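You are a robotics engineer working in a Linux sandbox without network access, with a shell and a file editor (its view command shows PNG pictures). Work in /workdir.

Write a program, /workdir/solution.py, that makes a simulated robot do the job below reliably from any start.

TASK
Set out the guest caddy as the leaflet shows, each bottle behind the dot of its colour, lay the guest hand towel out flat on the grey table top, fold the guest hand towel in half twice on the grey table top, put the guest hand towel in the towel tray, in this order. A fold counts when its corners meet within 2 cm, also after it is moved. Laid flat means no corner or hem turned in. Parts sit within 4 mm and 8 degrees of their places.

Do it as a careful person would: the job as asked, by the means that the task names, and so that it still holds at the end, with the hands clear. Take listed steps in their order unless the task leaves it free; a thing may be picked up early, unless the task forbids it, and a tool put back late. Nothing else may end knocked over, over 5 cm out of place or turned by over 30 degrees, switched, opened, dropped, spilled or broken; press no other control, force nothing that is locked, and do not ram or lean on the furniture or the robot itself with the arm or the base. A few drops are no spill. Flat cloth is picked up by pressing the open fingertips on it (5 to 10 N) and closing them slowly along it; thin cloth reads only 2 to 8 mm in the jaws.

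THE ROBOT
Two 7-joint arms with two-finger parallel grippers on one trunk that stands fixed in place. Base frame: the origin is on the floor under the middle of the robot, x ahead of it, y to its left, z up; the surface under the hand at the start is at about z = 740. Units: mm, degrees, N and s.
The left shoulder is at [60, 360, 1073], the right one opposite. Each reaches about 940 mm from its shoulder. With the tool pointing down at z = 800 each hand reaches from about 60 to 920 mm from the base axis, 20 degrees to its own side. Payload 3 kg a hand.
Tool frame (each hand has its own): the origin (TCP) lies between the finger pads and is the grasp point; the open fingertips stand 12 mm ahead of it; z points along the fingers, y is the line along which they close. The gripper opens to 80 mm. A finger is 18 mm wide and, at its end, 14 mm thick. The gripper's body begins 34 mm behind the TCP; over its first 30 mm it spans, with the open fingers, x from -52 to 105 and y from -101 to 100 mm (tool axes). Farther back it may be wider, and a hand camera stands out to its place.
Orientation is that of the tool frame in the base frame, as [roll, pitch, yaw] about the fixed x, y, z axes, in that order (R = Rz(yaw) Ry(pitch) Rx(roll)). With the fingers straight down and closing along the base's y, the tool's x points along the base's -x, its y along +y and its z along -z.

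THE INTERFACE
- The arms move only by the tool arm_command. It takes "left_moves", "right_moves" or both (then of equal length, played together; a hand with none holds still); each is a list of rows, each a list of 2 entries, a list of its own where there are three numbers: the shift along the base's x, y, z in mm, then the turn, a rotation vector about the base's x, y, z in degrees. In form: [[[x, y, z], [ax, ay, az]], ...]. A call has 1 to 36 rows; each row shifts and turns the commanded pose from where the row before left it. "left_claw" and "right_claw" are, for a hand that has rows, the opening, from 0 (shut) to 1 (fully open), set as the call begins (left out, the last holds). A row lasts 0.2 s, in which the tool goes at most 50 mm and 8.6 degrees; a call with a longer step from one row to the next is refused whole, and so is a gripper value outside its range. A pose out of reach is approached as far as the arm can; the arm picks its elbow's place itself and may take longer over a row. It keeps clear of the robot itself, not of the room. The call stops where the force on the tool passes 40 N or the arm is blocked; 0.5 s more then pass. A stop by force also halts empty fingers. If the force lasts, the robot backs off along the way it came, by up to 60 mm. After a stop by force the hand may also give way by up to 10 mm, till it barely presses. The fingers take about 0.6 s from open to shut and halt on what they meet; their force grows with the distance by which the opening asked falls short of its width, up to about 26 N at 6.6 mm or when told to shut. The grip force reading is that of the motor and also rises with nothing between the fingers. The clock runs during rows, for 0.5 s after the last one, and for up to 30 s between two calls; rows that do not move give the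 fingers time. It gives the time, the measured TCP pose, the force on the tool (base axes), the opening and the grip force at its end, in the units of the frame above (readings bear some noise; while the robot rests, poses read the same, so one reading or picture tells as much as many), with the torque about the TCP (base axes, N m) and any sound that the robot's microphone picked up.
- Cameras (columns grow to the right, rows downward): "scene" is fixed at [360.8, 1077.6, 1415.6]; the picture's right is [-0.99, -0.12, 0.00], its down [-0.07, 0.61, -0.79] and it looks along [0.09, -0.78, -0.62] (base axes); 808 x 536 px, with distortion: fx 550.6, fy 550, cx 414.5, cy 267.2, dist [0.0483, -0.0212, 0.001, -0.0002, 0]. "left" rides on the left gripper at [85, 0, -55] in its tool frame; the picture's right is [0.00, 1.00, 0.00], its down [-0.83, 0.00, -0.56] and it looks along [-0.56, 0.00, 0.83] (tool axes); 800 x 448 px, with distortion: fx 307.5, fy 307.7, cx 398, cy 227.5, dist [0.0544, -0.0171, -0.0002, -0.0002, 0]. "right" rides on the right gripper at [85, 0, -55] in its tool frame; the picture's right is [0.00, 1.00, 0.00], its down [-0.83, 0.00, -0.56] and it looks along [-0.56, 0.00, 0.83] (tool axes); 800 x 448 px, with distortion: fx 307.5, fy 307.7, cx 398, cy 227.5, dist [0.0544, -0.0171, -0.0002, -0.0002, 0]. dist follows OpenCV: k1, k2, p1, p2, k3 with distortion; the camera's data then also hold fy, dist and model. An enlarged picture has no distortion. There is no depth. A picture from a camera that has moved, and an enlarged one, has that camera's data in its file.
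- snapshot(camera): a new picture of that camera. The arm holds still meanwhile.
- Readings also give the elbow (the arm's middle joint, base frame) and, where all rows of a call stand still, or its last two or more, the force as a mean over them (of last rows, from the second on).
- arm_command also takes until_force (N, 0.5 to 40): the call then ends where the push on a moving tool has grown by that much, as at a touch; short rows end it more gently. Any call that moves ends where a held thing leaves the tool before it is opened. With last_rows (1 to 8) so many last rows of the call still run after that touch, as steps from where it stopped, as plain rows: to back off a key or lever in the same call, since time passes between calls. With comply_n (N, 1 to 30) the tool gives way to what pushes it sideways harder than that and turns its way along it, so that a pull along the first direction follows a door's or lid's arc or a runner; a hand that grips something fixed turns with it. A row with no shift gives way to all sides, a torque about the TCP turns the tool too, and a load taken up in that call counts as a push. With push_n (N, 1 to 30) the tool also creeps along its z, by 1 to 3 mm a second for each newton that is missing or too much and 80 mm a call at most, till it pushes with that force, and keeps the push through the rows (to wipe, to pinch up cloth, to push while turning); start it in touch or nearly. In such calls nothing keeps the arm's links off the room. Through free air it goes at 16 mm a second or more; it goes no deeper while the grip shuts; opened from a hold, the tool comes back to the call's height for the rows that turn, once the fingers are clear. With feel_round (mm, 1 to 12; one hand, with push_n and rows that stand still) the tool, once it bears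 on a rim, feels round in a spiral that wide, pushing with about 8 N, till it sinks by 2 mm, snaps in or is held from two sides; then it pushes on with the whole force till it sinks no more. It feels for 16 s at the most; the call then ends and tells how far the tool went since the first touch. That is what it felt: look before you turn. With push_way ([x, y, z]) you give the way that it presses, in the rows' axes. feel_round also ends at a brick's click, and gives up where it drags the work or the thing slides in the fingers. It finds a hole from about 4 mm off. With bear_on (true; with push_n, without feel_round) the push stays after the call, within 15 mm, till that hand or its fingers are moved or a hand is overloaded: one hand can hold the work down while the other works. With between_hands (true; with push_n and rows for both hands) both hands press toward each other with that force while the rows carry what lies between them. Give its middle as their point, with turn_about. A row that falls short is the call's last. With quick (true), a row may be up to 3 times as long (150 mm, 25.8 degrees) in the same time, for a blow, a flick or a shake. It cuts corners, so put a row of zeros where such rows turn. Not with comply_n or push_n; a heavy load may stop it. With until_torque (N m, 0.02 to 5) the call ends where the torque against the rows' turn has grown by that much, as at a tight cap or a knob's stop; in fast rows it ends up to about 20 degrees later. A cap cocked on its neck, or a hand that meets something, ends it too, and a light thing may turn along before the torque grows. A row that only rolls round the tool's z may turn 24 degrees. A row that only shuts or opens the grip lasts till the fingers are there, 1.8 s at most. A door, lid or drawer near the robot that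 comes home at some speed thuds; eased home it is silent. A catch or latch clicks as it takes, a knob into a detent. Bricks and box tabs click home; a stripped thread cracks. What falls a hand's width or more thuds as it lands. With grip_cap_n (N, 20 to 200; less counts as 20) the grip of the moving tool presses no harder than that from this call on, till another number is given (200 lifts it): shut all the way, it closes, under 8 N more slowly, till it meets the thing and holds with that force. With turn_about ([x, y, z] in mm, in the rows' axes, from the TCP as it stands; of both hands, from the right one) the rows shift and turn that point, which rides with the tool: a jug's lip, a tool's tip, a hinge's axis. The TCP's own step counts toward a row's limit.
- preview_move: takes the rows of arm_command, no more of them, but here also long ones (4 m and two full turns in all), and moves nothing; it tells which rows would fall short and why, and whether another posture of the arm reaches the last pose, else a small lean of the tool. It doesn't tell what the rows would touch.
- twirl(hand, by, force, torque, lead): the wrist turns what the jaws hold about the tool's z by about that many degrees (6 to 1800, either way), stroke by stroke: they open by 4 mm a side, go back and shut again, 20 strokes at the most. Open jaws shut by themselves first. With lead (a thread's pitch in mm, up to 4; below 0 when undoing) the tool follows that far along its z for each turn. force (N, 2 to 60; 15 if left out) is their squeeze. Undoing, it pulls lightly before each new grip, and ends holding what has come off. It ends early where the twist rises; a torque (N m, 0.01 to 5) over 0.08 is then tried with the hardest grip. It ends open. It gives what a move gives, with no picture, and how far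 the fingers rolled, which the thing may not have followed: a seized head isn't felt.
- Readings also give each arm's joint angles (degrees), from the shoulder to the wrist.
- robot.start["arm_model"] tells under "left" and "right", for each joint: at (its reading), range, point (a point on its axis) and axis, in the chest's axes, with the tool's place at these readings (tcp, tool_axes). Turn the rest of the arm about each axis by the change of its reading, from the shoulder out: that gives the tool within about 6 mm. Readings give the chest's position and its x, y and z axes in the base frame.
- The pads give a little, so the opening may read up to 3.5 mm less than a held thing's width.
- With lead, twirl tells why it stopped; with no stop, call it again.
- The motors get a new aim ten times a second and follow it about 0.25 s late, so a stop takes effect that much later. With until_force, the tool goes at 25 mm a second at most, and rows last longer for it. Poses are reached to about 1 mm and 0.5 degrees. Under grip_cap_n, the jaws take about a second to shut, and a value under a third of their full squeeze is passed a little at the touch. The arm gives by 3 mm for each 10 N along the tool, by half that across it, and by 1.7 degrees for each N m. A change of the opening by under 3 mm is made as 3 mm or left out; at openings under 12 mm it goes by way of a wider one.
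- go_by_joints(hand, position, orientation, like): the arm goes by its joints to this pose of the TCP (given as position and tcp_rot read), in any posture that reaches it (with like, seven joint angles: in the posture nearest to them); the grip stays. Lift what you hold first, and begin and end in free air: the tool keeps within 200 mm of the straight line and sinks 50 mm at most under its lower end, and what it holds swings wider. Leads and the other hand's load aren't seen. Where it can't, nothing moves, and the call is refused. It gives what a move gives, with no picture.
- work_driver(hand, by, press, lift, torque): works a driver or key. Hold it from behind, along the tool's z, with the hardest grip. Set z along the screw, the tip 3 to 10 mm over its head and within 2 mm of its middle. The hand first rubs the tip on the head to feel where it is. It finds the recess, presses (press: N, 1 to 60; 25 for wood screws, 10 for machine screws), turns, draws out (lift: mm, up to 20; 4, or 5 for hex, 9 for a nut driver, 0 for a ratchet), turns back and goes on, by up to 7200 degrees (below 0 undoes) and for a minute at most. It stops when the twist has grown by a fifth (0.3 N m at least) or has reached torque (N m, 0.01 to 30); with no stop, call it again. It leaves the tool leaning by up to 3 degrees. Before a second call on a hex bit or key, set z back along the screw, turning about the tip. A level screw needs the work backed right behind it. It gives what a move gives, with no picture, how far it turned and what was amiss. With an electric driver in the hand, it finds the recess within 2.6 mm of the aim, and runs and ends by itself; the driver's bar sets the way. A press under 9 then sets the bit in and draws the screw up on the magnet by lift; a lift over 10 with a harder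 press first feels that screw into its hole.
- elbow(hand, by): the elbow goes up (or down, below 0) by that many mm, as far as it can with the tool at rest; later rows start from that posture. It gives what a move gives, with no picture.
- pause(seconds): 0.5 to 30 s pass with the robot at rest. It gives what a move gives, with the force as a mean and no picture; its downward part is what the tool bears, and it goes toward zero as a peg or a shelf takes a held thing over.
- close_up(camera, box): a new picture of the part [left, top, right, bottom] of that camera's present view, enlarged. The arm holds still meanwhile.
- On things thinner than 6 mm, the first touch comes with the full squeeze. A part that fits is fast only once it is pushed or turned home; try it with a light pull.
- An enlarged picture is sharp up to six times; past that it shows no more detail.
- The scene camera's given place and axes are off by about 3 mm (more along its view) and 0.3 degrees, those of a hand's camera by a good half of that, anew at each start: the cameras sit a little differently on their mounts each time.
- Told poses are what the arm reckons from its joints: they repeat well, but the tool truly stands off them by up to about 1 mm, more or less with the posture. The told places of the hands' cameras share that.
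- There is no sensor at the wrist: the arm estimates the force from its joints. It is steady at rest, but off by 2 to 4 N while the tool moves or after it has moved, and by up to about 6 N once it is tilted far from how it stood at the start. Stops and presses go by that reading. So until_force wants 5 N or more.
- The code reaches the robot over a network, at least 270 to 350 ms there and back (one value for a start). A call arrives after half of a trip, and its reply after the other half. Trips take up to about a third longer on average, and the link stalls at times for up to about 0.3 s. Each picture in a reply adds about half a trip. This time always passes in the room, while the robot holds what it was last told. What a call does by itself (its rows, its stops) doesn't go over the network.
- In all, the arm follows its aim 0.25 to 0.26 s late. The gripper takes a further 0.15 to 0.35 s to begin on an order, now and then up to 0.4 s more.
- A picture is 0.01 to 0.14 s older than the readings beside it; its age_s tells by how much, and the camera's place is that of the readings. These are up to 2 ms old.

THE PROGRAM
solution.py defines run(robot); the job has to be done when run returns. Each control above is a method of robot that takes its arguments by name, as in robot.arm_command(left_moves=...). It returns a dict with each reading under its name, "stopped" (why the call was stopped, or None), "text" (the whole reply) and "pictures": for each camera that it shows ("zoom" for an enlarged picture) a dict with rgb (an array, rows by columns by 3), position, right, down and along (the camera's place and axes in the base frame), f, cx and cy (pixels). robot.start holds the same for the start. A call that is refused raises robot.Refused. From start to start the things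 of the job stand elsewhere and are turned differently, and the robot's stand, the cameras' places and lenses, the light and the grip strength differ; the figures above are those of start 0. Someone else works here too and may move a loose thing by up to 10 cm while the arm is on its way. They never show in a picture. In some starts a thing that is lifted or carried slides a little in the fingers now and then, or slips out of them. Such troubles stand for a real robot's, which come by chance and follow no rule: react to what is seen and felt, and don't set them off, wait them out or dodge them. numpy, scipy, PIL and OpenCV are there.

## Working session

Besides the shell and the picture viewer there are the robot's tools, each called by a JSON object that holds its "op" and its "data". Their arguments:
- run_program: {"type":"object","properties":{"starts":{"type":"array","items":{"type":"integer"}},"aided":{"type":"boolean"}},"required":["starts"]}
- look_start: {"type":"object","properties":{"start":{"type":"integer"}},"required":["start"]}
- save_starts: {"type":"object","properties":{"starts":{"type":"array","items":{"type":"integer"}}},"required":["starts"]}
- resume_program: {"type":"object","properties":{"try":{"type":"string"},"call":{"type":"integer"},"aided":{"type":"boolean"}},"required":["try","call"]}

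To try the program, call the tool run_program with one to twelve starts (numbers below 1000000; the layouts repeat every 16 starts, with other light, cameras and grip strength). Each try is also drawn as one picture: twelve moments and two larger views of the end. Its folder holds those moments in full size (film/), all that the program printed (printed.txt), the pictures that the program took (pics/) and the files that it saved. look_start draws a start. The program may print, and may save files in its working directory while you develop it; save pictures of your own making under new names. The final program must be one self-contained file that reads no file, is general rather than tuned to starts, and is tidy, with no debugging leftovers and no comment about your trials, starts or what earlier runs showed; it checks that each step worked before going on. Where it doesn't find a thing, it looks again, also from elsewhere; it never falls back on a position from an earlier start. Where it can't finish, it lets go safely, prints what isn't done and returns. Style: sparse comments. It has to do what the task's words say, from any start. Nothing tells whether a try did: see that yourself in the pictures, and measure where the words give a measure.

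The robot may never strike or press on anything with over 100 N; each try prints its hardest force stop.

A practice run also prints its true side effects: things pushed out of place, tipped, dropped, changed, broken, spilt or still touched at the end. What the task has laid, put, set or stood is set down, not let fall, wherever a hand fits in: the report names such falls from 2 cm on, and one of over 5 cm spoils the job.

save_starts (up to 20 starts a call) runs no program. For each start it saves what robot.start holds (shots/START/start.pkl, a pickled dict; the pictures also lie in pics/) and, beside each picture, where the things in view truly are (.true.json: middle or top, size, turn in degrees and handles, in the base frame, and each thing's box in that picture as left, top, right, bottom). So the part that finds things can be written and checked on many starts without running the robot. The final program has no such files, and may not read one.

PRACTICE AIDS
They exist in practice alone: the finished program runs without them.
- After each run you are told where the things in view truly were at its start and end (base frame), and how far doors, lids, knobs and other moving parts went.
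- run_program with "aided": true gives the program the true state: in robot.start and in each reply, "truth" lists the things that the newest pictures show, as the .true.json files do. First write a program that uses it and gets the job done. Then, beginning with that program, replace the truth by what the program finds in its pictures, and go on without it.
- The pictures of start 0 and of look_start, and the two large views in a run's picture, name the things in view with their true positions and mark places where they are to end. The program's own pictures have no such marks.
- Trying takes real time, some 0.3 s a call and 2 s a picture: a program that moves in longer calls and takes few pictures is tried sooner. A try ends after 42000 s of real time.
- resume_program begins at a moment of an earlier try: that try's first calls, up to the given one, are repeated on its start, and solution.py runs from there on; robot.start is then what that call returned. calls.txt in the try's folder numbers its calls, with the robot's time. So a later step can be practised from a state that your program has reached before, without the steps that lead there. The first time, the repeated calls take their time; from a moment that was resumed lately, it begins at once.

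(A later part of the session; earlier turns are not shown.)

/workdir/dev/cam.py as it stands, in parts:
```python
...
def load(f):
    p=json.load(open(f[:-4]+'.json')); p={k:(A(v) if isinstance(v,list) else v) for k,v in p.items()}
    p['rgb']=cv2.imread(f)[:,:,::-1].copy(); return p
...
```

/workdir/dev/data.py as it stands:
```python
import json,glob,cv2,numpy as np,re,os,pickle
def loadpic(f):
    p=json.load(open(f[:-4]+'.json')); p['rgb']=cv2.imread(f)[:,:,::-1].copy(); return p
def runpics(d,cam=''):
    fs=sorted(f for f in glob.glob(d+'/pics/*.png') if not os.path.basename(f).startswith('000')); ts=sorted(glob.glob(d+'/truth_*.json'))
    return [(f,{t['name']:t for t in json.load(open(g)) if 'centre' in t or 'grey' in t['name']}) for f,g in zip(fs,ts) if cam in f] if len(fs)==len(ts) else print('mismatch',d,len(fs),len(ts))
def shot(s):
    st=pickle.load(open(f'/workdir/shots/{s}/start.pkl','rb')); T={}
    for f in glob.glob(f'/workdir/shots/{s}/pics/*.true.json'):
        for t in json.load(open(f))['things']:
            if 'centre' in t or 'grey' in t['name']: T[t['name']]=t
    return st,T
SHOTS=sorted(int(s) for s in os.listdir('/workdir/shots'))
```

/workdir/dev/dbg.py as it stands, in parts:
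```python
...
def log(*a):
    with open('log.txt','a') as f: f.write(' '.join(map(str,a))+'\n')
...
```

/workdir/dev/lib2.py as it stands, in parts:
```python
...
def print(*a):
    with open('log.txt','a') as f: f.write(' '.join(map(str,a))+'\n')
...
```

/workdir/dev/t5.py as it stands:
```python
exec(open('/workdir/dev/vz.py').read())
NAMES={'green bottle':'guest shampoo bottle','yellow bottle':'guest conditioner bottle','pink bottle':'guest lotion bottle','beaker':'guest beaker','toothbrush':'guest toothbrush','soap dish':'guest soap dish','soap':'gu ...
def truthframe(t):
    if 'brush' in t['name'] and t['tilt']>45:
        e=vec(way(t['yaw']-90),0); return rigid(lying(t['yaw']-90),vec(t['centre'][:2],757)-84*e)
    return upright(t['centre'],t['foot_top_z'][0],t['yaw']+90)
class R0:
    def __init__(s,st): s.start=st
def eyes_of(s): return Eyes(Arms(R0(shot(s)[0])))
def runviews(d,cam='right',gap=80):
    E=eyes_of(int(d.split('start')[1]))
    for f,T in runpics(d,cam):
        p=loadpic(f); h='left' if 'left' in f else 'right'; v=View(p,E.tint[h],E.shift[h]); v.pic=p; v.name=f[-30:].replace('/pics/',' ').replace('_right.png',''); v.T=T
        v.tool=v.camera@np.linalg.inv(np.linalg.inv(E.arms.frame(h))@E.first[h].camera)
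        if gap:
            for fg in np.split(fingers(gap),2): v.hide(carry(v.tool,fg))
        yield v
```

```bash
cd /workdir; cat src/d_bench.py; sed -n 1,400p src/b_sight.py
```

```text
# ---------------------------------------------------------------- the table

PARKED = {hand: vec(330, 680 * SIDE[hand], 1080, 10 * SIDE[hand], 0, 0) for hand in HANDS}


def yaws(limit, step):
    return [turn(z=angle) for angle in range(-limit, limit + 1, step)]


class Bench:
    """What is known of the table and of the things on it."""

    def __init__(self, robot):
        self.arms = Arms(robot)
        self.eyes = Eyes(self.arms)
        self.parts = make_parts()
        self.caddy = self.leaflet = self.tray = self.edge = None
        self.rest = []
        self.cloth = np.zeros((0, 2))

    def headroom(self):
        """The height at which an empty hand passes over all parts."""
        return max([TABLE + 92] + [part.block(part.frame).top for part in self.parts if part.frame is not None]) + 60

    def park(self, hand):
        if norm((self.arms.pose(hand) - PARKED[hand])[:3]) > 30:
            self.arms.travel(hand, PARKED[hand], 980, gap=80)

    def look_at(self, xy, distance=450, hand=None):
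        hand = hand or HANDS[int(xy[1] < 60)]
        poses = [looking(vec(xy, TABLE), distance, yaw, slant)
                 for slant in (4, 16, 30, -8, -20) for yaw in (0, azimuth(hand, xy))]
        self.park(OTHER[hand])
        self.arms.travel(hand, min(poses, key=lambda pose: strain(hand, pose)), 980, gap=80)
        return self.eyes.look(hand)

    def bodies(self, but=None):
        return [body for part in self.parts if part is not but and part.frame is not None for body in part.bodies()]

    def spot_caddy(self, view, hidden=()):
        view, best = view.without(self.bodies() + list(hidden)), (0, 0, None)
        if self.caddy is not None:
            frame, score = fit(CADDY, self.caddy, [view], on_table(7, 2.5))
            best = score, 1, frame
        if best[0] < 0.5:
            spots = lattice((250, 850), (-900, 300), step=8)
            found = search(CADDY, [view], spots, TABLE, yaws(40, 5), on_table(10, 4), least=0.15)
            best = max([best] + found, key=lambda f: f[0])
        if best[0] < 0.42:
            return False
        for part in self.parts:
            if part.home:
                part.frame = best[2] @ np.linalg.inv(self.caddy) @ part.frame
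        self.caddy = best[2]
        return True

    def spot_leaflet(self, views):
        spots = self.caddy[:2, 3] + lattice((80, 260), (-240, 240), step=7)
        found = search(LEAFLET, views, spots, TABLE, yaws(16, 2), on_table(10, 2), least=0.15)
        if found and found[0][0] > 0.3:
            self.leaflet = found[0][2]

    def spot_edge(self, view):
        y = view.eye[1]
        found = search(TABLE_EDGE, [view], lattice((120, self.caddy[0, 3] - 70), (y, y), step=4), TABLE, [np.eye(3)],
                       [slide((1, 0, 0), 6), pivot((0, 0, 1), 2)], least=0.4, tries=1)
        if found and found[0][0] > 0.4:
            self.edge = found[0][2][0, 3]
        return self.edge is not None

    def spot_tray(self, views):
        found = search(TRAY, views, lattice((250, 850), (-150, 900), step=14), TABLE, yaws(90, 10), on_table(14, 6), 0.5)
        if found and found[0][0] > 0.22:
            self.tray = found[0][2]
            return True
        return False

    def spot_cloth(self, view):
        mask = cv2.morphologyEx(np.uint8(view.mask("purple")) & view.open, cv2.MORPH_OPEN, np.ones((15, 15)))
        points = view.onto(np.argwhere(mask[::4, ::4])[:, ::-1] * 4, TABLE + 12) if mask.any() else np.zeros((0, 2))
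        self.cloth = np.unique((points / 20).round(), axis=0) * 20

    def get_bearings(self):
        views = itertools.chain(self.eyes.first.values(), (self.look_at(vec(520, y)) for y in (-300, -600, 0, 300)))
        if not any(self.spot_caddy(view) for view in views):
            raise GiveUp("the caddy isn't found")
        views = (self.look_at(self.caddy[:2, 3] - (back, -150)) for back in (220, 320, 420))
        if not any(self.spot_edge(view) for view in itertools.chain(self.eyes.first.values(), views)):
            raise GiveUp("the table's edge isn't found")
        views = [*self.eyes.first.values(), self.look_at(self.caddy[:2, 3] - (100, 0))]
        self.spot_caddy(views[-1])
        self.spot_leaflet(views)
        self.spot_tray([self.eyes.first["left"], self.eyes.look("left")])
        return views[-1]

    def fixtures(self):
        """Blocks for the things that are to stay where they are."""
        yaw = heading(self.caddy[:, 0])
        blocks = [Block(carry(self.caddy, (x, y, 0)), TABLE + top, half, yaw) for x, y, top, half in (
            (0, 0, CADDY_FLOOR, (67, 125)), (32, 0, CADDY_PLATE, (35, 125)), (*DISH_SEAT, 14, (30, 47)))]
        front = self.caddy @ upright((95, 0), 0) if self.leaflet is None else self.leaflet
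        blocks += [Block(carry(front, (97 + 12 * k, 0, 0)), TABLE + min(265, 24 * (k + 1) / LEAFLET_LEAN),
                         (97 - 12 * k, 340 if self.leaflet is None else 210), heading(front[:, 0])) for k in range(6)]
        if self.tray is not None:
            blocks.append(Block(self.tray[:3, 3], TABLE + 35, (131, 96), heading(self.tray[:, 0]), 14))
        return blocks + self.rest

    def blocks(self, but=None):
        return self.fixtures() + [p.block(p.frame) for p in self.parts if p is not but and p.frame is not None]


# ---------------------------------------------------------------- pictures

# Hue, its tolerance and least saturation, in the plane (log R/G, log B/G) with the table at 0.
COLOURS = {"pink": (15, 20, 0.22), "purple": (62, 22, 0.22), "teal": (180, 20, 0.2), "green": (-137, 20, 0.25),
           "yellow": (-83, 12, 0.45), "wood": (-61, 14, 0.33), "cream": (-72, 36, 0.06)}
OPPONENT = np.float32([[0.33, 0.34, 0.33], [1, -1, 0], [0, 0.8, -0.8]])
EDGE_HALF = 0.03


class View:
    """A picture, balanced so that the table is grey with brightness 1, and its camera."""

    def __init__(self, picture, tint=np.float32(1), shift=(0, 0, 0)):
        self.camera = rigid(np.column_stack([picture[k] for k in ("right", "down", "along")]), picture["position"])
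        self.camera[:3, 3] = carry(self.camera, shift)
        self.focal, self.centre = vec(picture["f"], picture.get("fy", picture["f"])), vec(picture["cx"], picture["cy"])
        self.dist = vec(picture.get("dist", np.zeros(5)))
        rgb = (picture["rgb"].astype(np.float32) + 3) / tint
        soft = cv2.GaussianBlur(rgb, (0, 0), 1.0)
        red, blue = np.log(soft[..., 0] / soft[..., 1]), np.log(soft[..., 2] / soft[..., 1])
        self.hue, self.saturation = np.degrees(np.arctan2(blue, red)), np.hypot(red, blue)
        plain = soft[:290, :, 1][self.saturation[:290] < 0.05]
        level = np.median(plain) if plain.size > 2000 else 170.0
        self.bright = soft[..., 1] / level
        self.image = cv2.GaussianBlur(rgb / level, (0, 0), 0.7) @ OPPONENT.T
        self.open = np.ones(self.hue.shape, np.uint8)
        self.open[:2] = self.open[-2:] = self.open[:, :2] = self.open[:, -2:] = 0
        self.masks, self.slopes = {}, None

    @property
    def eye(self):
        return self.camera[:3, 3]

    def pixels(self, points):
        local = (points - self.eye) @ self.camera[:3, :3]
        flat = local[..., :2] / np.maximum(local[..., 2:], 1)
        r2 = np.minimum((flat ** 2).sum(-1, keepdims=True), 3)
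        bent = flat * (1 + r2 * (self.dist[0] + r2 * self.dist[1]) + 2 * flat @ self.dist[[3, 2], None])
        return (bent + r2 * self.dist[[3, 2]]) * self.focal + self.centre

    def onto(self, pixels, z):
        """Where the rays through these pixels meet the height z."""
        lens = np.array([[self.focal[0], 0, self.centre[0]], [0, self.focal[1], self.centre[1]], [0, 0, 1]])
        flat = cv2.undistortPoints(np.asarray(pixels, float).reshape(-1, 1, 2), lens, self.dist)
        rays = at_height(flat.reshape(-1, 2), 1) @ self.camera[:3, :3].T
        return self.eye[:2] + rays[:, :2] * (z - self.eye[2]) / np.minimum(rays[:, 2:], -0.02)

    def index(self, pixels):
        rows, columns = self.open.shape
        return (np.clip(pixels[..., 1] + 0.5, 0, rows - 1).astype(int),
                np.clip(pixels[..., 0] + 0.5, 0, columns - 1).astype(int))

    def hide(self, points):
        """Takes what lies behind this convex body out of the view."""
        points = points[(points - self.eye) @ self.camera[:3, 2] > 15]
        if len(points) > 2:
            cv2.fillConvexPoly(self.open, cv2.convexHull(np.int32(self.pixels(points).clip(-4000, 4000))), 0)

    def without(self, bodies):
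        view = copy.copy(self)
        view.open = self.open.copy()
        for body in bodies:
            view.hide(body)
        return view

    def mask(self, colour):
        if colour not in self.masks:
            if colour == "table":
                found = (self.saturation < 0.07) & (self.bright > 0.45) & (self.bright < 1.3)
            elif colour == "white":
                found = (self.saturation < 0.2) & (self.bright > 1.13)
            elif colour == "pale":
                ground = cv2.medianBlur(np.uint8(self.bright.clip(0, 1.7) * 150), 151) / 150
                found = (self.bright > 1.04 * ground) & (self.saturation < 0.13)
            elif colour == "ridge":
                size = int(9 * self.focal[0] / max(self.eye[2] - 825, 100)) | 1
                kernel = cv2.getStructuringElement(cv2.MORPH_ELLIPSE, (size + 2, size + 2))
                found = (cv2.morphologyEx(self.bright, cv2.MORPH_TOPHAT, kernel) > 0.04) & (self.saturation < 0.2)
            else:
                hue, tolerance, least = COLOURS[colour]
                found = (np.abs(wrap(self.hue - hue)) < tolerance) & (self.saturation > least)
                if colour == "cream":
                    found &= (self.saturation < 0.3) & (self.bright > 1)
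            self.masks[colour] = found
        return self.masks[colour]

    def shows(self, colour, points):
        where = self.index(self.pixels(points))
        return self.mask(colour)[where] & (self.open[where] > 0)

    def edginess(self, pixels, normals):
        """From 0 to 1, how strong an edge lies across each normal."""
        if self.slopes is None:
            dx, dy = (cv2.Sobel(self.image, cv2.CV_32F, i, 1 - i, scale=1 / 8) for i in (1, 0))
            xx, xy, yy = (cv2.blur((a * b).sum(-1), (3, 3)) for a, b in ((dx, dx), (dx, dy), (dy, dy)))
            self.slopes = np.dstack([xx + yy, xx - yy, 2 * xy])
        where = self.index(pixels)
        total, even, odd = np.moveaxis(self.slopes[where], -1, 0)
        agree = (even * (normals[:, 0] ** 2 - normals[:, 1] ** 2) + odd * 2 * normals.prod(1)) / (total + 1e-9)
        strength = np.sqrt(total)
        return np.where(self.open[where], strength / (strength + EDGE_HALF) * np.maximum(agree, 0) ** 2, 0.15)

    def edge_near(self, pixels, normals, span):
        """Offset along each normal of the best edge within the span, and its strength."""
        steps = np.arange(-span - 1.5, span + 1.6, 0.5)
        grid = (pixels[:, None] + steps[:, None] * normals[:, None]).astype(np.float32)
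        along = left_of(normals)[:, None].astype(np.float32)
        profile = sum(cv2.remap(self.image, grid + k * along, None, cv2.INTER_LINEAR, borderMode=cv2.BORDER_REPLICATE)
                      for k in (-1, 0, 1)) / 3
        slope, steps = norm(profile[:, 4:] - profile[:, :-4], axis=2) / 2, steps[2:-2]
        before, here, after = slope[:, :-2], slope[:, 1:-1], slope[:, 2:]
        merit = here * ((here >= before) & (here >= after)) * (1 - 0.5 * (steps[1:-1] / span) ** 2)
        pick = np.arange(len(pixels)), merit.argmax(1)
        fine = (after - before)[pick] / np.maximum((2 * here - before - after)[pick], 1e-6) / 4
        return steps[1:-1][pick[1]] + fine.clip(-0.25, 0.25), merit[pick] / (merit[pick] + EDGE_HALF)


# ---------------------------------------------------------------- fitting shapes to pictures

def ring(radius, z, half=(0, 0), middle=(0, 0), count=32):
    """A closed level loop: a circle, or a rectangle with corners of that radius."""
    spokes = way((np.arange(count + 1) + 0.5) * 360 / count)
    return at_height(vec(middle) + np.sign(spokes) * half + radius * spokes, z)


def spaced(view, frame, line, spacing=4.0):
    """Evenly spaced points of a line of the shape, with their pixels and normals in the picture."""
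    line = np.vstack([np.linspace(a, b, 2 + int(norm(b - a) // 20))[:-1] for a, b in zip(line, line[1:])] + [line[-1:]])
    run = vec(0, np.cumsum(norm(np.diff(view.pixels(carry(frame, line)).clip(-100, 900), axis=0), axis=1)))
    count = int(np.clip(run[-1] / spacing, 2, 120))
    at = (np.arange(count) + 0.5) * run[-1] / count
    points, back, forth = (np.column_stack([np.interp(at + d, run, c) for c in line.T]) for d in (0, -0.7, 0.7))
    pixels, back, forth = (view.pixels(carry(frame, p)) for p in (points, back, forth))
    return points, pixels, left_of(unit(forth - back))


class Shape:
    """How a thing looks: convex bodies give its outline, lines on its top are always seen, bands round
    its z axis from their side. Probes are (colour, points that have it, points that don't); it may have
    others for when it has fallen over."""

    def __init__(self, bodies=(), lines=(), bands=(), probes=(), fallen=None):
        self.bodies, self.lines, self.bands, self.probes, self.fallen = bodies, lines, bands, probes, fallen or probes

    def probes_for(self, rotation):
        return self.probes if stands(rotation) else self.fallen

    def edges(self, view, frame):
        eye = carry(np.linalg.inv(frame), view.eye)
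        found = [spaced(view, frame, line) for line in self.lines]
        for band in self.bands:
            points, pixels, normals = spaced(view, frame, band)
            facing = (unit(points[:, :2]) * unit(eye - points)[:, :2]).sum(1) > 0.12
            found.append((points[facing], pixels[facing], normals[facing]))
        shadows = [np.float32(view.pixels(carry(frame, body))) for body in self.bodies]
        hulls = [cv2.convexHull(shadow, returnPoints=False).ravel() for shadow in shadows]
        for i, (body, hull) in enumerate(zip(self.bodies, hulls)):
            points, pixels, normals = spaced(view, frame, body[np.append(hull, hull[0])])
            others = [shadows[k][hulls[k]] for k in range(len(hulls)) if k != i]
            outer = np.array([all(cv2.pointPolygonTest(o, tuple(p), True) < -0.1 for o in others) for p in pixels])
            found.append((points[outer], pixels[outer], normals[outer]))
        points, pixels, normals = map(np.vstack, zip(*found))
        seen = view.open[view.index(pixels)] > 0
        return carry(frame, points[seen]), pixels[seen], normals[seen], seen.mean()

    def likeness(self, view, rotation, origins):
        """From 0 to 1, how well the colours agree for the shape at each origin."""
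        total, probes = 0, self.probes_for(rotation)
        for colour, inside, outside in probes:
            have, lack = (view.shows(colour, origins[:, None] + p @ rotation.T).mean(1) for p in (inside, outside))
            total = total + have - lack
        return total / len(probes)

    def matches(self, view, frame):
        return float(self.likeness(view, frame[:3, :3], frame[None, :3, 3])[0])


def slide(direction, span):
    return vec(direction, 0, 0, 0), span


def pivot(axis, span):
    return vec(0, 0, 0, axis), span


def on_table(span, angle=0.0):
    return [slide((1, 0, 0), span), slide((0, 1, 0), span)] + [pivot((0, 0, 1), angle)] * bool(angle)


def fit(shape, frame, views, freedoms, about=None):
    """Moves the frame within its freedoms till the shape's edges lie on those of the pictures.
    Gives the frame and a score from 0 to 1."""
    twists, spans = np.array([f[0] for f in freedoms]), vec([f[1] for f in freedoms])
    about = frame[:3, 3].copy() if about is None else about

    def motion(amounts):
        twist = amounts @ twists
        rotation = turn(*twist[3:])
        return rigid(rotation, about + twist[:3] - rotation @ about)

    score, total = 0.0, np.zeros(len(spans))
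    for coarse, span in ((1, 0), (4, 0), (0, 3.0), (0, 2.0), (0, 1.5), (0, 1.5)):
        nudges = [motion(total + 0.1 * e) @ np.linalg.inv(motion(total)) for e in np.eye(len(spans))]
        sights = []
        for view in views:
            points, pixels, normals, _ = shape.edges(view, motion(total) @ frame)
            if len(points) >= 10:
                drift = np.stack([view.pixels(carry(nudge, points)) - pixels for nudge in nudges]) * 10
                sights.append((view, pixels, normals, drift))
        if not sights:
            return frame, 0.0
        across = np.vstack([(drift * normals).sum(-1).T for _, _, normals, drift in sights])
        if coarse:
            counts = np.maximum(spans / coarse * np.sqrt((across ** 2).mean(0)) / 1.1, 0.6)
            counts = (counts * min(1, (6000 / np.prod(2 * counts + 1)) ** (1 / len(spans)))).round()
            steps = [np.arange(-n, n + 1) * s / coarse / max(n, 1) for n, s in zip(counts, spans)]
            grid = np.stack(np.meshgrid(*steps), -1).reshape(-1, len(spans))
            some = slice(None, None, len(across) // 150 + 1)
            merit = np.hstack([view.edginess(pixels[some] + np.tensordot(grid, drift[:, some], 1), normals[some])
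                               for view, pixels, normals, drift in sights]).mean(1)
            total += grid[np.argmax(merit - 0.01 * ((grid / spans) ** 2).sum(1))]
            continue
        offset, strength = np.hstack([view.edge_near(pixels, normals, span) for view, pixels, normals, _ in sights])
        change = np.zeros(len(spans))
        for _ in range(4):
            weight = strength / (1 + ((offset - across @ change) / (0.3 * span)) ** 2)
            stiffness = across.T @ (across * weight[:, None]) + np.diag(1 / spans ** 2)
            change = np.linalg.solve(stiffness, across.T @ (offset * weight) - total / spans ** 2)
        total += change
        score = np.mean(strength * (np.abs(offset - across @ change) < 1.0))
    return motion(total) @ frame, float(score)


def search(shape, views, spots, z, rotations, freedoms, least=0.3, tries=3):
    """Looks for a shape at these spots of the table; gives (edge score, colour score, frame), best first."""
    origins, guesses = at_height(spots, z), []
    for rotation in rotations:
        colour, inside, _ = shape.probes_for(rotation)[0]
        seeds = origins[:, None] + inside[::len(inside) // 5] @ rotation.T
        near = origins[sum(view.shows(colour, seeds).sum(1) for view in views) > 1]
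        likeness = sum(shape.likeness(view, rotation, near) for view in views)
        guesses += [(likeness[i], near[i], rotation) for i in np.argsort(-likeness)[:150] if likeness[i] > least]
    found, tried = [], []
    for _, origin, rotation in sorted(guesses, key=lambda guess: -guess[0]):
        if len(tried) < tries and all(norm(origin - other) > 14 for other in tried):
            tried.append(origin)
            frame, score = fit(shape, rigid(rotation, origin), views, freedoms)
            found.append((score, sum(shape.matches(view, frame) for view in views), frame))
    return sorted(found, key=lambda f: -f[0] - 0.5 * f[1])


def box(x, y, z):
    return lattice(x, y, z, step=1000)


def sides(*corners):
    return [np.array(pair, float) for pair in zip(corners, corners[1:])]


PADS = Shape(lines=[np.array(line) * (1, side, 1) for side in (1, -1) for line in (
    [(9, 41.5, 9.55), (9, 48, 9.55)], [(9, 49.6, 8), (9, 49.6, -4)], [(7, 48.7, -5.35), (-7, 48.7, -5.35)],
    [(-9, 48, -5.2), (-9, 41.5, -5.2)], [(-9, 40.35, -4), (-9, 40.35, 0)])])
PADS_BIAS = vec(-0.15, -0.6, 0.5)


def table_tint(picture):
    """The colour that the grey table has in this camera."""
    pixels = lattice((8, 790), (8, 296), step=5).astype(int)
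    x = View(picture).onto(pixels, TABLE)[:, 0]
    pixels = pixels[np.abs(x - 510) <= max(110, np.percentile(np.abs(x - 510), 15))]
    rgb = cv2.blur(picture["rgb"], (5, 5))[pixels[:, 1], pixels[:, 0]] + 3.0
    chroma, mode = np.log(rgb[:, ::2] / rgb[:, 1:2]), np.zeros(2)
    for width in (0.16, 0.1, 0.06, 0.04, 0.03, 0.03):
        away = norm(chroma - mode, axis=1)
        mode = np.median(chroma[away <= max(width, np.percentile(away, 3))], 0)
    return np.float32(np.exp([mode[0], 0, mode[1]]))


def looking(target, distance, yaw, slant):
    """A pose from which the hand's camera sees the target, well clear of the fingers."""
    pose = vec(0, 0, 0, yaw, (slant - 24) * way(yaw))
    pose[:3] = target - axes(pose) @ (CAMERA_AT + distance * turn(y=-24)[:, 2])
    return pose


class Eyes:
    """The hand cameras; the place of each is set right by the sight of its own finger pads."""

    def __init__(self, arms):
        self.arms, self.tint, self.shift, self.first = arms, {}, {}, {}
        for hand in HANDS:
            picture, tool = arms.robot.start["pictures"][hand], arms.frame(hand)
            self.tint[hand] = table_tint(picture)
            view = View(picture, self.tint[hand])
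            seen, score = fit(PADS, tool, [view], [slide(*f) for f in zip(view.camera[:3, :3].T, (7, 7, 12))])
            self.shift[hand] = ((tool - seen)[:3, 3] @ view.camera[:3, :3] + PADS_BIAS) * (score > 0.45)
            self.first[hand] = self.view(hand, picture)

    def view(self, hand, picture):
        view = View(picture, self.tint[hand], self.shift[hand])
        for each in HANDS:
            for finger in np.split(fingers(self.arms.gap(each)), 2):
                view.hide(carry(self.arms.frame(each), finger))
        view.hide(carry(self.arms.frame(OTHER[hand]), PALM))
        return view

    def look(self, hand):
        return self.view(hand, self.arms.robot.snapshot(camera=hand)["pictures"][hand])
```

```bash
cd /workdir; cat > dev/p21.py <<'E'
import re,collections
R=collections.defaultdict(dict)
for l in open('runs/021_start9/log.txt'):
    if not l.startswith('SW'): continue
    h,t=l.split('|',1); _,tag,far,x,pf,pn,d,n=h.split(); n=int(n)
    bad=[]
    for m in re.finditer(r'(left|right) hand would fall short: row ([\d, ]+) \(row (\d+): ([^;]+);',t):
        bad.append((int(m.group(3)),m.group(1)[0],'M' if 'other arm' in m.group(4) else 'S' if 'stretched' in m.group(4) else 'J' if 'joint' in m.group(4) else '?'))
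    if bad:
        r,hh,why=min(bad); y=(r-n-1)*30*int(d); s=f'{y:+d}{hh}{why}' if r>n else f'X{hh}{why}'
    else: s='ok'
    R[(tag,far,int(x))][(int(pf),int(pn),int(d))]=s
for k,v in R.items():
    print(k)
    for pf in sorted({a for a,_,_ in v}):
        print('  pf',pf,' | '.join(f'pn{pn}: {v[pf,pn,-1]:>7}..{v[pf,pn,1]:<7}' for pn in sorted({b for _,b,_ in v})))
E
python dev/p21.py
```

```text
('plain', 'left', 540)
  pf 0 pn0:  -270lM..+150rM  | pn12:  -300lS..+390rM  | pn24:  -300lS..+420rS  | pn36:  -300lS..+390r? 
  pf 12 pn0:  -270lS..+390rS  | pn12:  -270lS..+420rS  | pn24:  -270lS..+420rS  | pn36:  -270lS..+390r? 
  pf 24 pn0:  -240lS..+390rS  | pn12:  -240lS..+420rS  | pn24:  -240lS..+420rS  | pn36:  -240lS..+390r? 
  pf 36 pn0:  -180lS..+390rS  | pn12:  -180lS..+420rS  | pn24:  -180lS..+420rS  | pn36:  -180lS..+390r? 
('plain', 'left', 600)
  pf 0 pn0:  -270lS..+390rS  | pn12:  -270lS..+360rM  | pn24:  -270lS..+420rS  | pn36:  -270lS..+420rS 
  pf 12 pn0:  -210lS..+330rM  | pn12:  -210lS..+390rS  | pn24:  -210lS..+420rS  | pn36:  -210lS..+420rS 
  pf 24 pn0:  -180lS..+390rS  | pn12:  -180lS..+390rS  | pn24:  -180lS..+420rS  | pn36:  -180lS..+420rS 
  pf 36 pn0:   -90lS..+390rS  | pn12:   -90lS..+390rS  | pn24:   -90lS..+420rS  | pn36:   -90lS..+420rS 
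('plain', 'left', 660)
  pf 0 pn0:     XlM..XlM     | pn12:  -210lS..+330rM  | pn24:  -210lS..+390rS  | pn36:  -210lS..+390rS 
  pf 12 pn0:  -150lS..+270rM  | pn12:  -150lS..+360rS  | pn24:  -150lS..+390rS  | pn36:  -150lS..+390rS 
  pf 24 pn0:   -90lS..+330rS  | pn12:   -90lS..+360rS  | pn24:   -90lS..+390rS  | pn36:   -90lS..+390rS 
  pf 36 pn0:     XlS..XlS     | pn12:     XlS..XlS     | pn24:     XlS..XlS     | pn36:     XlS..XlS    
('plain', 'left', 720)
  pf 0 pn0:     XrM..XrM     | pn12:  -120lM..+240rM  | pn24:  -120lS..+360rS  | pn36:  -120lS..+360rJ 
  pf 12 pn0:    +0lM..+0lM    | pn12:   -60lS..+330rS  | pn24:   -60lS..+360rS  | pn36:   -60lS..+360rJ 
  pf 24 pn0:     XlS..XlS     | pn12:     XlS..XlS     | pn24:     XlS..XlS     | pn36:     XlS..XlS    
  pf 36 pn0:     XlS..XlS     | pn12:     XlS..XlS     | pn24:     XlS..XlS     | pn36:     XlS..XlS    
('elbow-left', 'left', 600)
  pf 12 pn12:  -210lS..+390rS  | pn24:  -210lS..+420rS 
  pf 24 pn12:  -180lS..+390rS  | pn24:  -180lS..+420rS 
('elbow-right', 'left', 600)
  pf 12 pn12:  -210lS..+390rS  | pn24:  -210lS..+420rS 
  pf 24 pn12:  -150lS..+390rS  | pn24:  -150lS..+420rS 
('plain', 'right', 540)
  pf 0 pn0:  -150lM..+240rM  | pn12:  -300lM..+300rS  | pn24:  -420lS..+300rS  | pn36:  -390l?..+300rS 
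  pf 12 pn0:  -270lM..+270rS  | pn12:  -420lS..+270rS  | pn24:  -420lS..+270rS  | pn36:  -390l?..+270rS 
  pf 24 pn0:  -390lS..+240rS  | pn12:  -420lS..+240rS  | pn24:  -420lS..+240rS  | pn36:  -390l?..+240rS 
  pf 36 pn0:  -390lS..+180rS  | pn12:  -420lS..+180rS  | pn24:  -420lS..+180rS  | pn36:  -390l?..+180rS 
('plain', 'right', 600)
  pf 0 pn0:    +0rM..+0rM    | pn12:  -240lM..+270rS  | pn24:  -420lS..+270rS  | pn36:  -420lS..+270rS 
  pf 12 pn0:  -210lM..+210rS  | pn12:  -390lS..+210rS  | pn24:  -420lS..+210rS  | pn36:  -420lS..+210rS 
  pf 24 pn0:  -390lS..+180rS  | pn12:  -390lS..+180rS  | pn24:  -420lS..+180rS  | pn36:  -420lS..+180rS 
  pf 36 pn0:  -390lS..+90rS   | pn12:  -390lS..+90rS   | pn24:  -420lS..+90rS   | pn36:  -420lS..+90rS  
('plain', 'right', 660)
  pf 0 pn0:     XlM..XlM     | pn12:  -240lM..+210rS  | pn24:  -390lS..+210rS  | pn36:  -390lS..+210rS 
  pf 12 pn0:   -90lM..+150rM  | pn12:  -360lS..+150rS  | pn24:  -390lS..+150rS  | pn36:  -390lS..+150rS 
  pf 24 pn0:  -330lS..+90rS   | pn12:  -360lS..+90rS   | pn24:  -390lS..+90rS   | pn36:  -390lS..+90rS  
  pf 36 pn0:     XrS..XrS     | pn12:     XrS..XrS     | pn24:     XrS..XrS     | pn36:     XrS..XrS    
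('plain', 'right', 720)
  pf 0 pn0:     XlM..XlM     | pn12:     XlM..+90rM   | pn24:  -360lS..+120rS  | pn36:  -360lS..+120rS 
  pf 12 pn0:    +0rM..+0rM    | pn12:  -330lS..+60rS   | pn24:  -360lS..+60rS   | pn36:  -360lS..+60rS  
  pf 24 pn0:     XlM..XlM     | pn12:     XrS..XrS     | pn24:     XrS..XrS     | pn36:     XrS..XrS    
  pf 36 pn0:     XlM..XlM     | pn12:     XrS..XrS     | pn24:     XrS..XrS     | pn36:     XrS..XrS    
('elbow-right', 'right', 600)
  pf 12 pn12:  -390lS..+210rS  | pn24:  -420lS..+210rS 
  pf 24 pn12:  -390lS..+180rS  | pn24:  -420lS..+180rS 
('elbow-left', 'right', 600)
  pf 12 pn12:  -390lS..+210rS  | pn24:  -420lS..+210rS 
  pf 24 pn12:  -390lS..+180rS  | pn24:  -420lS..+180rS 
```

```bash
cd /workdir; cat dev/faketowel.py; cat dev/dbg.py; cat dev/c3.py; cat dev/lt.sh; cat dev/tv.py; ls runs | grep 020; ls runs/020_start0/pics | head -30
```

```text
# smoke test of a towel experiment: python dev/faketowel.py exp.py layouts...
exec(open('/workdir/dev/sites.py').read())
exp=sys.argv[1]
for f in('dbg.py','c3.py'): exec(open('/workdir/dev/'+f).read())
def log(*a):
    if a[0]=='CRASH' or a[0]=='BAD' or VERB: print(*a)
VERB='-v' in sys.argv
exec(compile(open('/workdir/dev/'+exp).read(),exp,'exec'))
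_Bench=Bench; _follow=Arms.follow
def follow(s,paths,*a,**k):
    for h,ps in paths.items():
        ps=[s.pose(h)]+list(ps)
        for a0,b0 in zip(ps,ps[1:]):
            bad=[p for p in np.linspace(a0,b0,5)[1:] if strain(h,p)==math.inf or crowding(p,50,B.blocks())==math.inf and p[2]>775]
            if bad: log('BAD',[f.name for f in traceback.extract_stack()[-6:-1] if f.name!='g'][-3:],h,bad[0],round(stretch(h,bad[0])),round(bad[0][3]-azimuth(h,bad[0])+45*SIDE[h])); break
    return _follow(s,paths,*a,**k)
import traceback; Arms.follow=follow
def after(name,fn,before=False):
    f=getattr(Towel,name)
    def g(s,*a,**k):
        if before: fn(s,*a)
        r=f(s,*a,**k)
        if not before: fn(s,*a)
        return r
    setattr(Towel,name,g)
def setp(p): R.poly=np.array(p,float)
after('lay',lambda s,*a:setp(level_quad(s.near,400)))
def pulled(s,st,p):
    if p.layers==1: setp(level_quad(s.far-(200,0),200))
after('take_hem',pulled)
def half(s,st,p,*a):
    if p.layers==2: d=np.sign((st.targets['left']-st.starts['left'])[1]); q=level_quad(s.far-(200,0),200); q[q[:,1]*d<s.far[1]*d,1]=s.far[1]; setp(q)
after('fold',half)
def snapshot(s,camera,f=Fake.snapshot):
    r=f(s,camera); p=r['pictures'][camera]; v=View(p); im=np.full((448,800,3),150,np.uint8)
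    pts=np.vstack([np.linspace(a,b,30) for a,b in zip(s.poly,np.roll(s.poly,-1,0))]); cv2.fillPoly(im,[np.int32(v.pixels(at_height(pts,746)).clip(-3000,3000))],(125,90,150))
    p['rgb']=np.uint8(im*B.eyes.tint[camera]); c=at_height(np.resize(s.poly,(4,2)),743).tolist()
    SPY.truth['guest hand towel']=dict(own_corners=c,lies_open=1,top_z=750); return r
Fake.snapshot=snapshot
for n in [int(a) for a in sys.argv[2:] if a.isdigit()]:
    Bench=_Bench; R,B=bench(n); R.parts=[]; t=R.T['guest hand towel']; C=np.array(t['own_corners'],float)[:,:2]; a=heading(C[3]-t['centre'][:2]); R.poly=C[3]+np.array([(0,0),(-165,150),(-285,20),(-270,-30),(-190,-50),(-218,-120),(-150,-125),(-60,-50)])@turn(z=a)[:2,:2].T
    def Bench(robot): B.arms.robot=robot; B.get_bearings=lambda:None; return B
    print('layout',n); run(R); print('  t',round(R.t))
import time
np.set_printoptions(suppress=True,precision=1,linewidth=200)
def log(*a):
    with open('log.txt','a') as f: f.write(' '.join(map(str,a))+'\n')
class Spy:
    def __init__(s,r): s._r=r; s.start=r.start; s.Refused=r.Refused; s.truth={}; s.n=0; s.t=0; s.note(r.start)
    def note(s,r):
        for t in r.get('truth') or []:
            if 'centre' in t or t['name']=='grey table top': s.truth[t['name']]=t
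        s.seen=[t['name'] for t in r.get('truth') or []]
    def __getattr__(s,n):
        f=getattr(s._r,n)
        def g(**k):
            try: r=f(**k)
            except s.Refused as e:
                log('  REFUSED',n,e); raise
            s.n+=1; s.t=r.get('t',s.t)
            if 'pictures' in r and r['pictures']:
                s.note(r)
                if r.get('truth'):
                    import json; json.dump(r['truth'],open(f'truth_{s.n:03d}.json','w'))
            if n=='preview_move':
                if 'every row is' not in r['text']: log('  PREVIEW',s.n,r['text'][:260])
            elif r.get('stopped'): log('  STOP',s.n,s.t,r['stopped'][:160])
            for a in r:
                if 'out of reach' in a: log('  SHORT',s.n,s.t,a,r[a])
            return r
        return g

def guarded(f):
    def run(robot):
        global SPY
        SPY=Spy(robot)
        try: f(SPY)
        except Exception:
            import traceback; log('CRASH',traceback.format_exc()[-900:])
    return run
NAMES={'green bottle':'guest shampoo bottle','yellow bottle':'guest conditioner bottle','pink bottle':'guest lotion bottle','beaker':'guest beaker','toothbrush':'guest toothbrush','soap dish':'guest soap dish','soap':'guest soap'}
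SPY=None
def short(a):
    if isinstance(a,Part): return a.name
    if isinstance(a,Plan): return f'Plan({a.cost:.0f} {a.hand} {a.pick.round()} {a.place.round()})'
    if isinstance(a,np.ndarray) and a.shape==(4,4): return f'F{a[:3,3]}{Rotation.from_matrix(a[:3,:3]).as_euler("xyz",degrees=True)}'
    if isinstance(a,(View,Shape)): return '.'
    if isinstance(a,(list,tuple)): return '['+' '.join(map(short,a[:4]))+']'
    if isinstance(a,(float,np.floating)): return f'{a:.2f}'
    return str(a)
def tr(n):
    t=SPY.truth.get(NAMES.get(n,n)); return t and f"T{t['centre'][:2]} z{t['foot_top_z'][0]} tilt{t['tilt']} yaw{t['yaw']}"+('' if NAMES.get(n,n) in SPY.seen else '?')
LAST=[]
_fit=fit
def fit(*a,**k):
    r=_fit(*a,**k); LAST.append(round(r[1],2)); return r
def trace(cls,name,extra=lambda s,*a:'',args=True):
    f=getattr(cls,name)
    def g(s,*a,**k):
        n=len(LAST); t0=time.process_time(); r=f(s,*a,**k); dt=time.process_time()-t0
        log(SPY.n,SPY.t,name,*(short(x) for x in a if args or isinstance(x,Part)),'->',short(r),LAST[n:][:5] or '',extra(s,*a),f'cpu{dt:.0f}' if dt>2 else ''); return r
    setattr(cls,name,g)
def err(s,p,*a):
    t=SPY.truth.get(NAMES[p.name]); return 'None '+str(tr(p.name)) if p.frame is None or not t else f'err{p.middle()-t["centre"]}'
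def trace_caddy():
    trace(Caddy,'detect',err); trace(Caddy,'recover',err); trace(Caddy,'carrying_height',args=False); trace(Caddy,'see_brush_in_hole',lambda s,*a:tr('toothbrush')); trace(Caddy,'plan'); trace(Caddy,'pick',lambda s,p,pl:f'gap {s.arms.gap(pl.hand)} {tr(p.name)}',False)
    trace(Caddy,'gauge',lambda s,p,h,held,v:f'from {short(held)} gap {s.arms.gap(h)} {tr(p.name)}',False); trace(Caddy,'gauge_brush',args=False); trace(Caddy,'lower',args=False)
    trace(Caddy,'is_home',lambda s,p,v:f'{tr(p.name)} seat{s.seat(p)[:2,3]} caddy{s.bench.caddy[:2,3]} {tr("guest caddy")}'); trace(Caddy,'set_down',args=False); trace(Caddy,'set_out')
    trace(Bench,'get_bearings',lambda s:f'{short(s.caddy)} {short(s.leaflet)} {short(s.tray)} {s.edge}')
    f=Caddy.refit
    def refit(s,p,v,**k):
        r=f(s,p,v,**k)
        if not r or v.eye[2]<1100: log(SPY.n,'  refit',p.name,r,LAST[-1],err(s,p))
        return r
    Caddy.refit=refit
    f2=Bench.spot_caddy
    def sc(s,*a):
        n=len(LAST); r=f2(s,*a); t=SPY.truth.get('guest caddy')
        if len(LAST)>n+1 or LAST[-1]<.6: log(SPY.n,'  spot_caddy',r,LAST[n:],t and s.caddy is not None and s.caddy[:2,3]-t['centre'][:2])
        return r
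    Bench.spot_caddy=sc
#!/bin/bash
# lt.sh RUN STARTS... : condensed towel logs
r=$1; shift
for s in "$@"; do echo "== $s"; sed 's/\.0\b//g; s/  */ /g; s/, /,/g; s/; the commanded.*//; s/-> None//; s/Pinch(layers=1,//; s/\],\[/|/g; s/\[\[/[/g; s/\]\]/]/g; s/stopped in row//; s/out of reach,approached as far as the arm can//' runs/${r}_start$s/log.txt | grep -v "${X:-^zzz}" | cut -c1-${W:-170}; done
import sys
exec(open('/workdir/dev/t10.py').read().split("if __na"+"me__")[0])
# usage: tv.py run start[,start] [size] : outline + truth overlay of each towel view
def views(d):
    s=int(d.split('start')[1]); pics={h:loadpic(f'{d}/pics/000_{h}.png') for h in HANDS}
    st=dict(pictures=pics)
    for h in HANDS:
        p=pics[h]; cam=np.column_stack([p[k] for k in('right','down','along')]); loc=np.array([[0,1,0],[-.829,0,-.559],[-.559,0,.829]]).T
        R=cam@loc.T; st[h+'_tcp_rot']=Rotation.from_matrix(R).as_euler('xyz',degrees=True); st[h+'_position']=vec(p['position'])-R@CAMERA_AT; st[h+'_finger_gap']=80
    E=Eyes(Arms(R0(shot(s)[0] if s in SHOTS else st)))
    ts=sorted(glob.glob(d+'/truth_*.json')); fs=sorted(f for f in glob.glob(d+'/pics/*.png') if '/000_' not in f)
    for i,f in enumerate(fs):
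        p=loadpic(f); h='left' if 'left' in f else 'right'; v=View(p,E.tint[h],E.shift[h]); v.pic=p; v.C=None; v.name=f'{s}:{os.path.basename(f)[:5]}'; v.hand=h
        if len(ts)==len(fs):
            T={t['name']:t for t in json.load(open(ts[i])) if 'centre' in t}; v.name=f'{s}:{ts[i][-8:-5]}{h[0]}'; v.T=T
            if 'guest hand towel' in T: v.C=np.array(T['guest hand towel']['own_corners'],float)
        v.tool=v.camera@np.linalg.inv(np.linalg.inv(E.arms.frame(h))@E.first[h].camera)
        for fg in np.split(fingers(80),2): v.hide(carry(v.tool,fg))
        yield v
if __name__=='__main__':
    ims=[]; size=int(sys.argv[3]) if len(sys.argv)>3 else 300
    for s in sys.argv[2].split(','):
        for v in list(views(f'/workdir/runs/{sys.argv[1]}_start{s}'))[2:]:
            o=Outline(v)
            if o.area and v.eye[2]>1080: ims.append(show(v,o,v.C,size))
    sheet(ims,1800//size)
020_start0
020_start1
020_start10
020_start11
020_start12
020_start13
020_start14
020_start2
020_start3
020_start5
020_start7
020_start8
000_left.json
000_left.png
000_right.json
000_right.png
000_scene.json
000_scene.png
004_right.json
004_right.png
006_right.json
006_right.png
007_left.json
007_left.png
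012_left.json
012_left.png
036_left.json
036_left.png
056_left.json
056_left.png
070_left.json
070_left.png
084_left.json
084_left.png
103_left.json
103_left.png
106_left.json
106_left.png
107_right.json
107_right.png
118_left.json
118_left.png
```

```bash
cd /workdir; cat dev/sites.py; cat dev/t10.py; cat dev/fake.py | head -80; ls shots | tr '\n' ' '; python - <<'E'
import json
print(json.dumps([t for t in json.load(open('/workdir/runs/020_start12/truth_007.json')) if 'towel' in t['name']]))
E
```

```text
__name__='x'; exec(open('/workdir/dev/fake.py').read())
import time
def bench(n):
    R=Fake(n); b=Bench(R); T=R.T; b.caddy=upright(T['guest caddy']['centre']); t=T.get('caddy leaflet') or dict(centre=vec(T['guest caddy']['centre'][:2])+(230,40),yaw=-90)
    b.leaflet=upright(vec(t['centre'][:2])-96.5*way(t['yaw']+90),740,t['yaw']+90); b.edge=T['grey table top']['top'][0]-350; t=T['towel tray']; b.tray=upright(t['centre'],740,t['yaw']+90)
    t=T['toothbrush rest']; b.rest=[Block(t['centre'],758,(40,16),t['yaw'])]
    for p,y in zip(b.parts,(98,54,10)): p.seat=vec(36.5,y,8)
    for p in b.parts: p.frame=b.caddy@rigid(np.eye(3),p.seat); p.home=True
    return R,b
if sys.argv[0].endswith('sites.py'):
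  for n in range(16):
    R,b=bench(n); T=Towel(b); t0=time.time(); T.choose_site(); bl=b.blocks()
    rim=lattice((0,LENGTH),(-WIDTH/2,WIDTH/2),step=25); clear=min(x.beside(rim+T.near).min() for x in bl)
    s1=T.first_stroke(level_quad(T.near,400),T.far,bl); s2=T.second_stroke(level_quad(T.far-(200,0),200),bl)
    print(n,'edge',b.edge,T.near,T.far,'clear',round(clear),'| f1',round(s1.cost,0),s1.pitches and list(s1.pitches.values()),'| f2',round(s2.cost,0),s2.pitches and list(s2.pitches.values()),'far',max(HANDS,key=lambda h:s2.starts[h][0]),'dir',np.sign(s2.targets['left']-s2.starts['left'])[1],round(time.time()-t0,1))
exec(open('/workdir/dev/t5.py').read()); exec(open('/workdir/src/f_outline.py').read())
def towel_views(d):
    s=int(d.split('start')[1])
    if s not in SHOTS: return
    E=eyes_of(s); L=[l for l in open(d+'/log.txt') if re.match(r'(dragged|laid|fold1|fold2|nopinch|apex|apex2|down2|hang|in|end|lifted|back) ',l)]
    calls={}
    for l in open(d+'/calls.txt'):
        m=re.match(r'\s*(\d+)\D+?([\d.]+) ?s',l)
    for f in sorted(glob.glob(d+'/pics/*_left.png'))[1:]:
        if not L: break
        l=L.pop(0); tag=l.split()[0]
        p=loadpic(f); v=View(p,E.tint['left'],E.shift['left']); v.pic=p; v.tag=tag; v.name=d[-11:]+' '+tag
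        m=re.search(r'\((\[\[.*\]\])',l); v.C=np.array(eval(m.group(1)),float) if m else None
        v.tool=v.camera@np.linalg.inv(np.linalg.inv(E.arms.frame('left'))@E.first['left'].camera)
        for fg in np.split(fingers(80),2): v.hide(carry(v.tool,fg))
        yield v
def show(v,o,C=None,size=320):
    px=v.pixels(at_height(o.points,746)); c=(px.min(0)+px.max(0))/2; r=np.ptp(px,axis=0).max()/2+20; k=size/2/r; g=c-r
    im=cv2.warpAffine(v.pic['rgb'][:,:,::-1].copy(),np.array([[k,0,(.5-g[0])*k-.5],[0,k,(.5-g[1])*k-.5]]),(size,size),flags=cv2.INTER_CUBIC)
    P=lambda p:tuple(np.int32((v.pixels(p[None])[0]-g+.5)*k-.5).tolist())
    for c in o.corners:
        cv2.circle(im,P(vec(c.at,746)),4,(0,255,255),1); cv2.putText(im,f'{c.doubt:.1f}',P(vec(c.at+c.inward*25,746)),0,.45,(0,255,255),1)
    if C is not None:
        for i,c in enumerate(C): cv2.putText(im,str(i),P(c),0,.5,(0,0,255),2); cv2.circle(im,P(c),1,(0,0,255),-1)
    return label(im,v.name+f' {o.area:.2f}')
if __name__=='__main__':
    ims=[]
    for d in sorted(glob.glob('/workdir/runs/01[0-3]_*')):
        for v in towel_views(d):
            if v.tag in('dragged','laid'):
                o=Outline(v)
                if v.tag=='laid' and o.area>.93:
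                    Q=o.quad(); print(v.name,round(o.area,3),[(q-v.C[np.argmin(norm(v.C[:,:2]-q,axis=1)),:2]).round().tolist() for q in Q],norm(Q-np.roll(Q,1,0),axis=1).round(),v.C[:,2])
                else: ims.append(show(v,o,v.C))
    print(len(ims)); sheet(ims[:30],6); sheet(ims[30:60],6,'/workdir/dev/b.png')
# kinematic stand-in: catches Python errors and shows the plans
import sys,copy; sys.path.insert(0,'/workdir/dev')
from data import *
for f in sorted(glob.glob('/workdir/src/*.py')): exec(compile(open(f).read(),f,'exec'))
np.set_printoptions(suppress=True,precision=0,linewidth=200)
from layouts import things
NAMES={'green bottle':'guest shampoo bottle','yellow bottle':'guest conditioner bottle','pink bottle':'guest lotion bottle','beaker':'guest beaker','toothbrush':'guest toothbrush','soap dish':'guest soap dish','soap':'guest soap'}
def truthframe(t):
    if 'brush' in t['name'] and t['tilt']>45:
        e=vec(way(t['yaw']-90),0); return rigid(lying(t['yaw']-90),vec(t['centre'][:2],757)-84*e)
    return upright(t['centre'],t['foot_top_z'][0],t['yaw']+90)
class Fake:
    class Refused(Exception): pass
    def __init__(s,n):
        s.start=shot(n)[0]; s.now={k:v for k,v in s.start.items() if k!='pictures'}; s.T={}; s.t=0; s.F={}; s.held={}
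        for k in range(n%16,48,16): s.T.update(things(k))
    def frame(s,h): return rigid(Rotation.from_euler('xyz',s.now[h+'_tcp_rot'],degrees=True).as_matrix(),s.now[h+'_position'])
    def arm_command(s,**k):
        s.now=dict(s.now,stopped=None)
        for h in HANDS:
            if h+'_moves' not in k: continue
            F=s.frame(h); assert 0<len(k[h+'_moves'])<=36; s.t+=1+.2*len(k[h+'_moves'])
            if h+'_claw' in k:
                assert 0<=k[h+'_claw']<=1; s.now[h+'_finger_gap']=80*k[h+'_claw']; s.held.pop(h,None)
                if k[h+'_claw']==0:
                    s.now[h+'_finger_gap']=4
                    for p in s.parts:
                        if p.name in s.F and p.block(s.F[p.name]).distance(F[None,:3,3])<22 and p is s.cur: s.held[h]=p,np.linalg.inv(F)@s.F[p.name]; s.now[h+'_finger_gap']=p.width
            for d,r in k[h+'_moves']:
                assert norm(d)<=50 and norm(r)<=8.6,(d,r); F=rigid(turn(*r)@F[:3,:3],F[:3,3]+d)
            s.now[h+'_position']=F[:3,3].tolist(); s.now[h+'_tcp_rot']=Rotation.from_matrix(F[:3,:3]).as_euler('xyz',degrees=True).tolist()
            if h in s.held:
                G=F@s.held[h][1]; G[2,3]=max(G[2,3],745.7 if G[2,2]<.7 else 740); s.F[s.held[h][0].name]=G
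        return s.now
    def preview_move(s,**k): return {'text':'every row is in reach'}
    def snapshot(s,camera):
        p=dict(s.start['pictures'][camera]); F0=rigid(Rotation.from_euler('xyz',s.start[camera+'_tcp_rot'],degrees=True).as_matrix(),s.start[camera+'_position']); M=s.frame(camera)@np.linalg.inv(F0)
        p['position']=carry(M,p['position'])
        for a in('right','down','along'): p[a]=M[:3,:3]@p[a]
        return {'pictures':{camera:p}}
if __name__=='__main__':
  _fit,_search=fit,search
  for n in map(int,sys.argv[1:]):
    fit,search=_fit,_search
    R=Fake(n); b=Bench(R); R.parts=b.parts; T=R.T; R.F={p.name:truthframe(T[NAMES[p.name]]) for p in b.parts if NAMES[p.name] in T}
    for h in 'right','left': b.spot_cloth(b.eyes.first[h]); cl=b.cloth if h=='right' else np.vstack([cl,b.cloth])
    b.cloth=cl; b.spot_cloth=lambda v:0
    def fit(shape,F,views,fr,about=None):
        for p in b.parts:
            if p.shape is shape: return R.F[p.name],.8
        return F,.8
    def search(shape,views,spots,z,rots,fr,least=0,tries=0):
        if shape is CADDY: return [(.8,1,upright(T['guest caddy']['centre']))]
        if shape is LEAFLET: t=T.get('caddy leaflet'); return [(.8,1,upright(vec(t['centre'][:2])-96.5*way(t['yaw']+90),740,t['yaw']+90))] if t else []
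        if shape is TABLE_EDGE: return [(.8,1,upright((T['grey table top']['top'][0]-350,0)))]
        if shape is TRAY: t=T['towel tray']; return [(.8,1,upright(t['centre'],740,t['yaw']+90))]
        return [(.8,1,R.F[p.name]) for p in b.parts if p.shape is shape and p.name in R.F]
    Shape.matches=lambda *a:1
    c=Caddy(b); f=c.plan; [setattr(p,'seat',vec(36.5,y,8)) for p,y in zip(b.parts,(98,54,10))]
    def plan(p):
        R.cur=p; t0=time.time(); pl,d=f(p)
        if not pl or pl.cost>55 or not d or pl.hand=='left': print('  ',p.name,d,pl and (round(pl.cost),pl.hand,pl.pick,pl.place),round(time.time()-t0))
        return pl,d
    import time; c.plan=plan; print(n); print('  =>',c.set_out(b.get_bearings()),round(R.t))
0 1 10 11 12 13 14 15 16 17 18 19 2 20 21 22 23 24 25 26 27 28 29 3 30 31 32 33 34 35 36 37 38 39 4 40 41 42 43 44 45 46 47 5 54 57 59 6 7 70 73 75 8 9 Traceback (most recent call last):
  File "<stdin>", line 2, in <module>
FileNotFoundError: [Errno 2] No such file or directory: '/workdir/runs/020_start12/truth_007.json'
```

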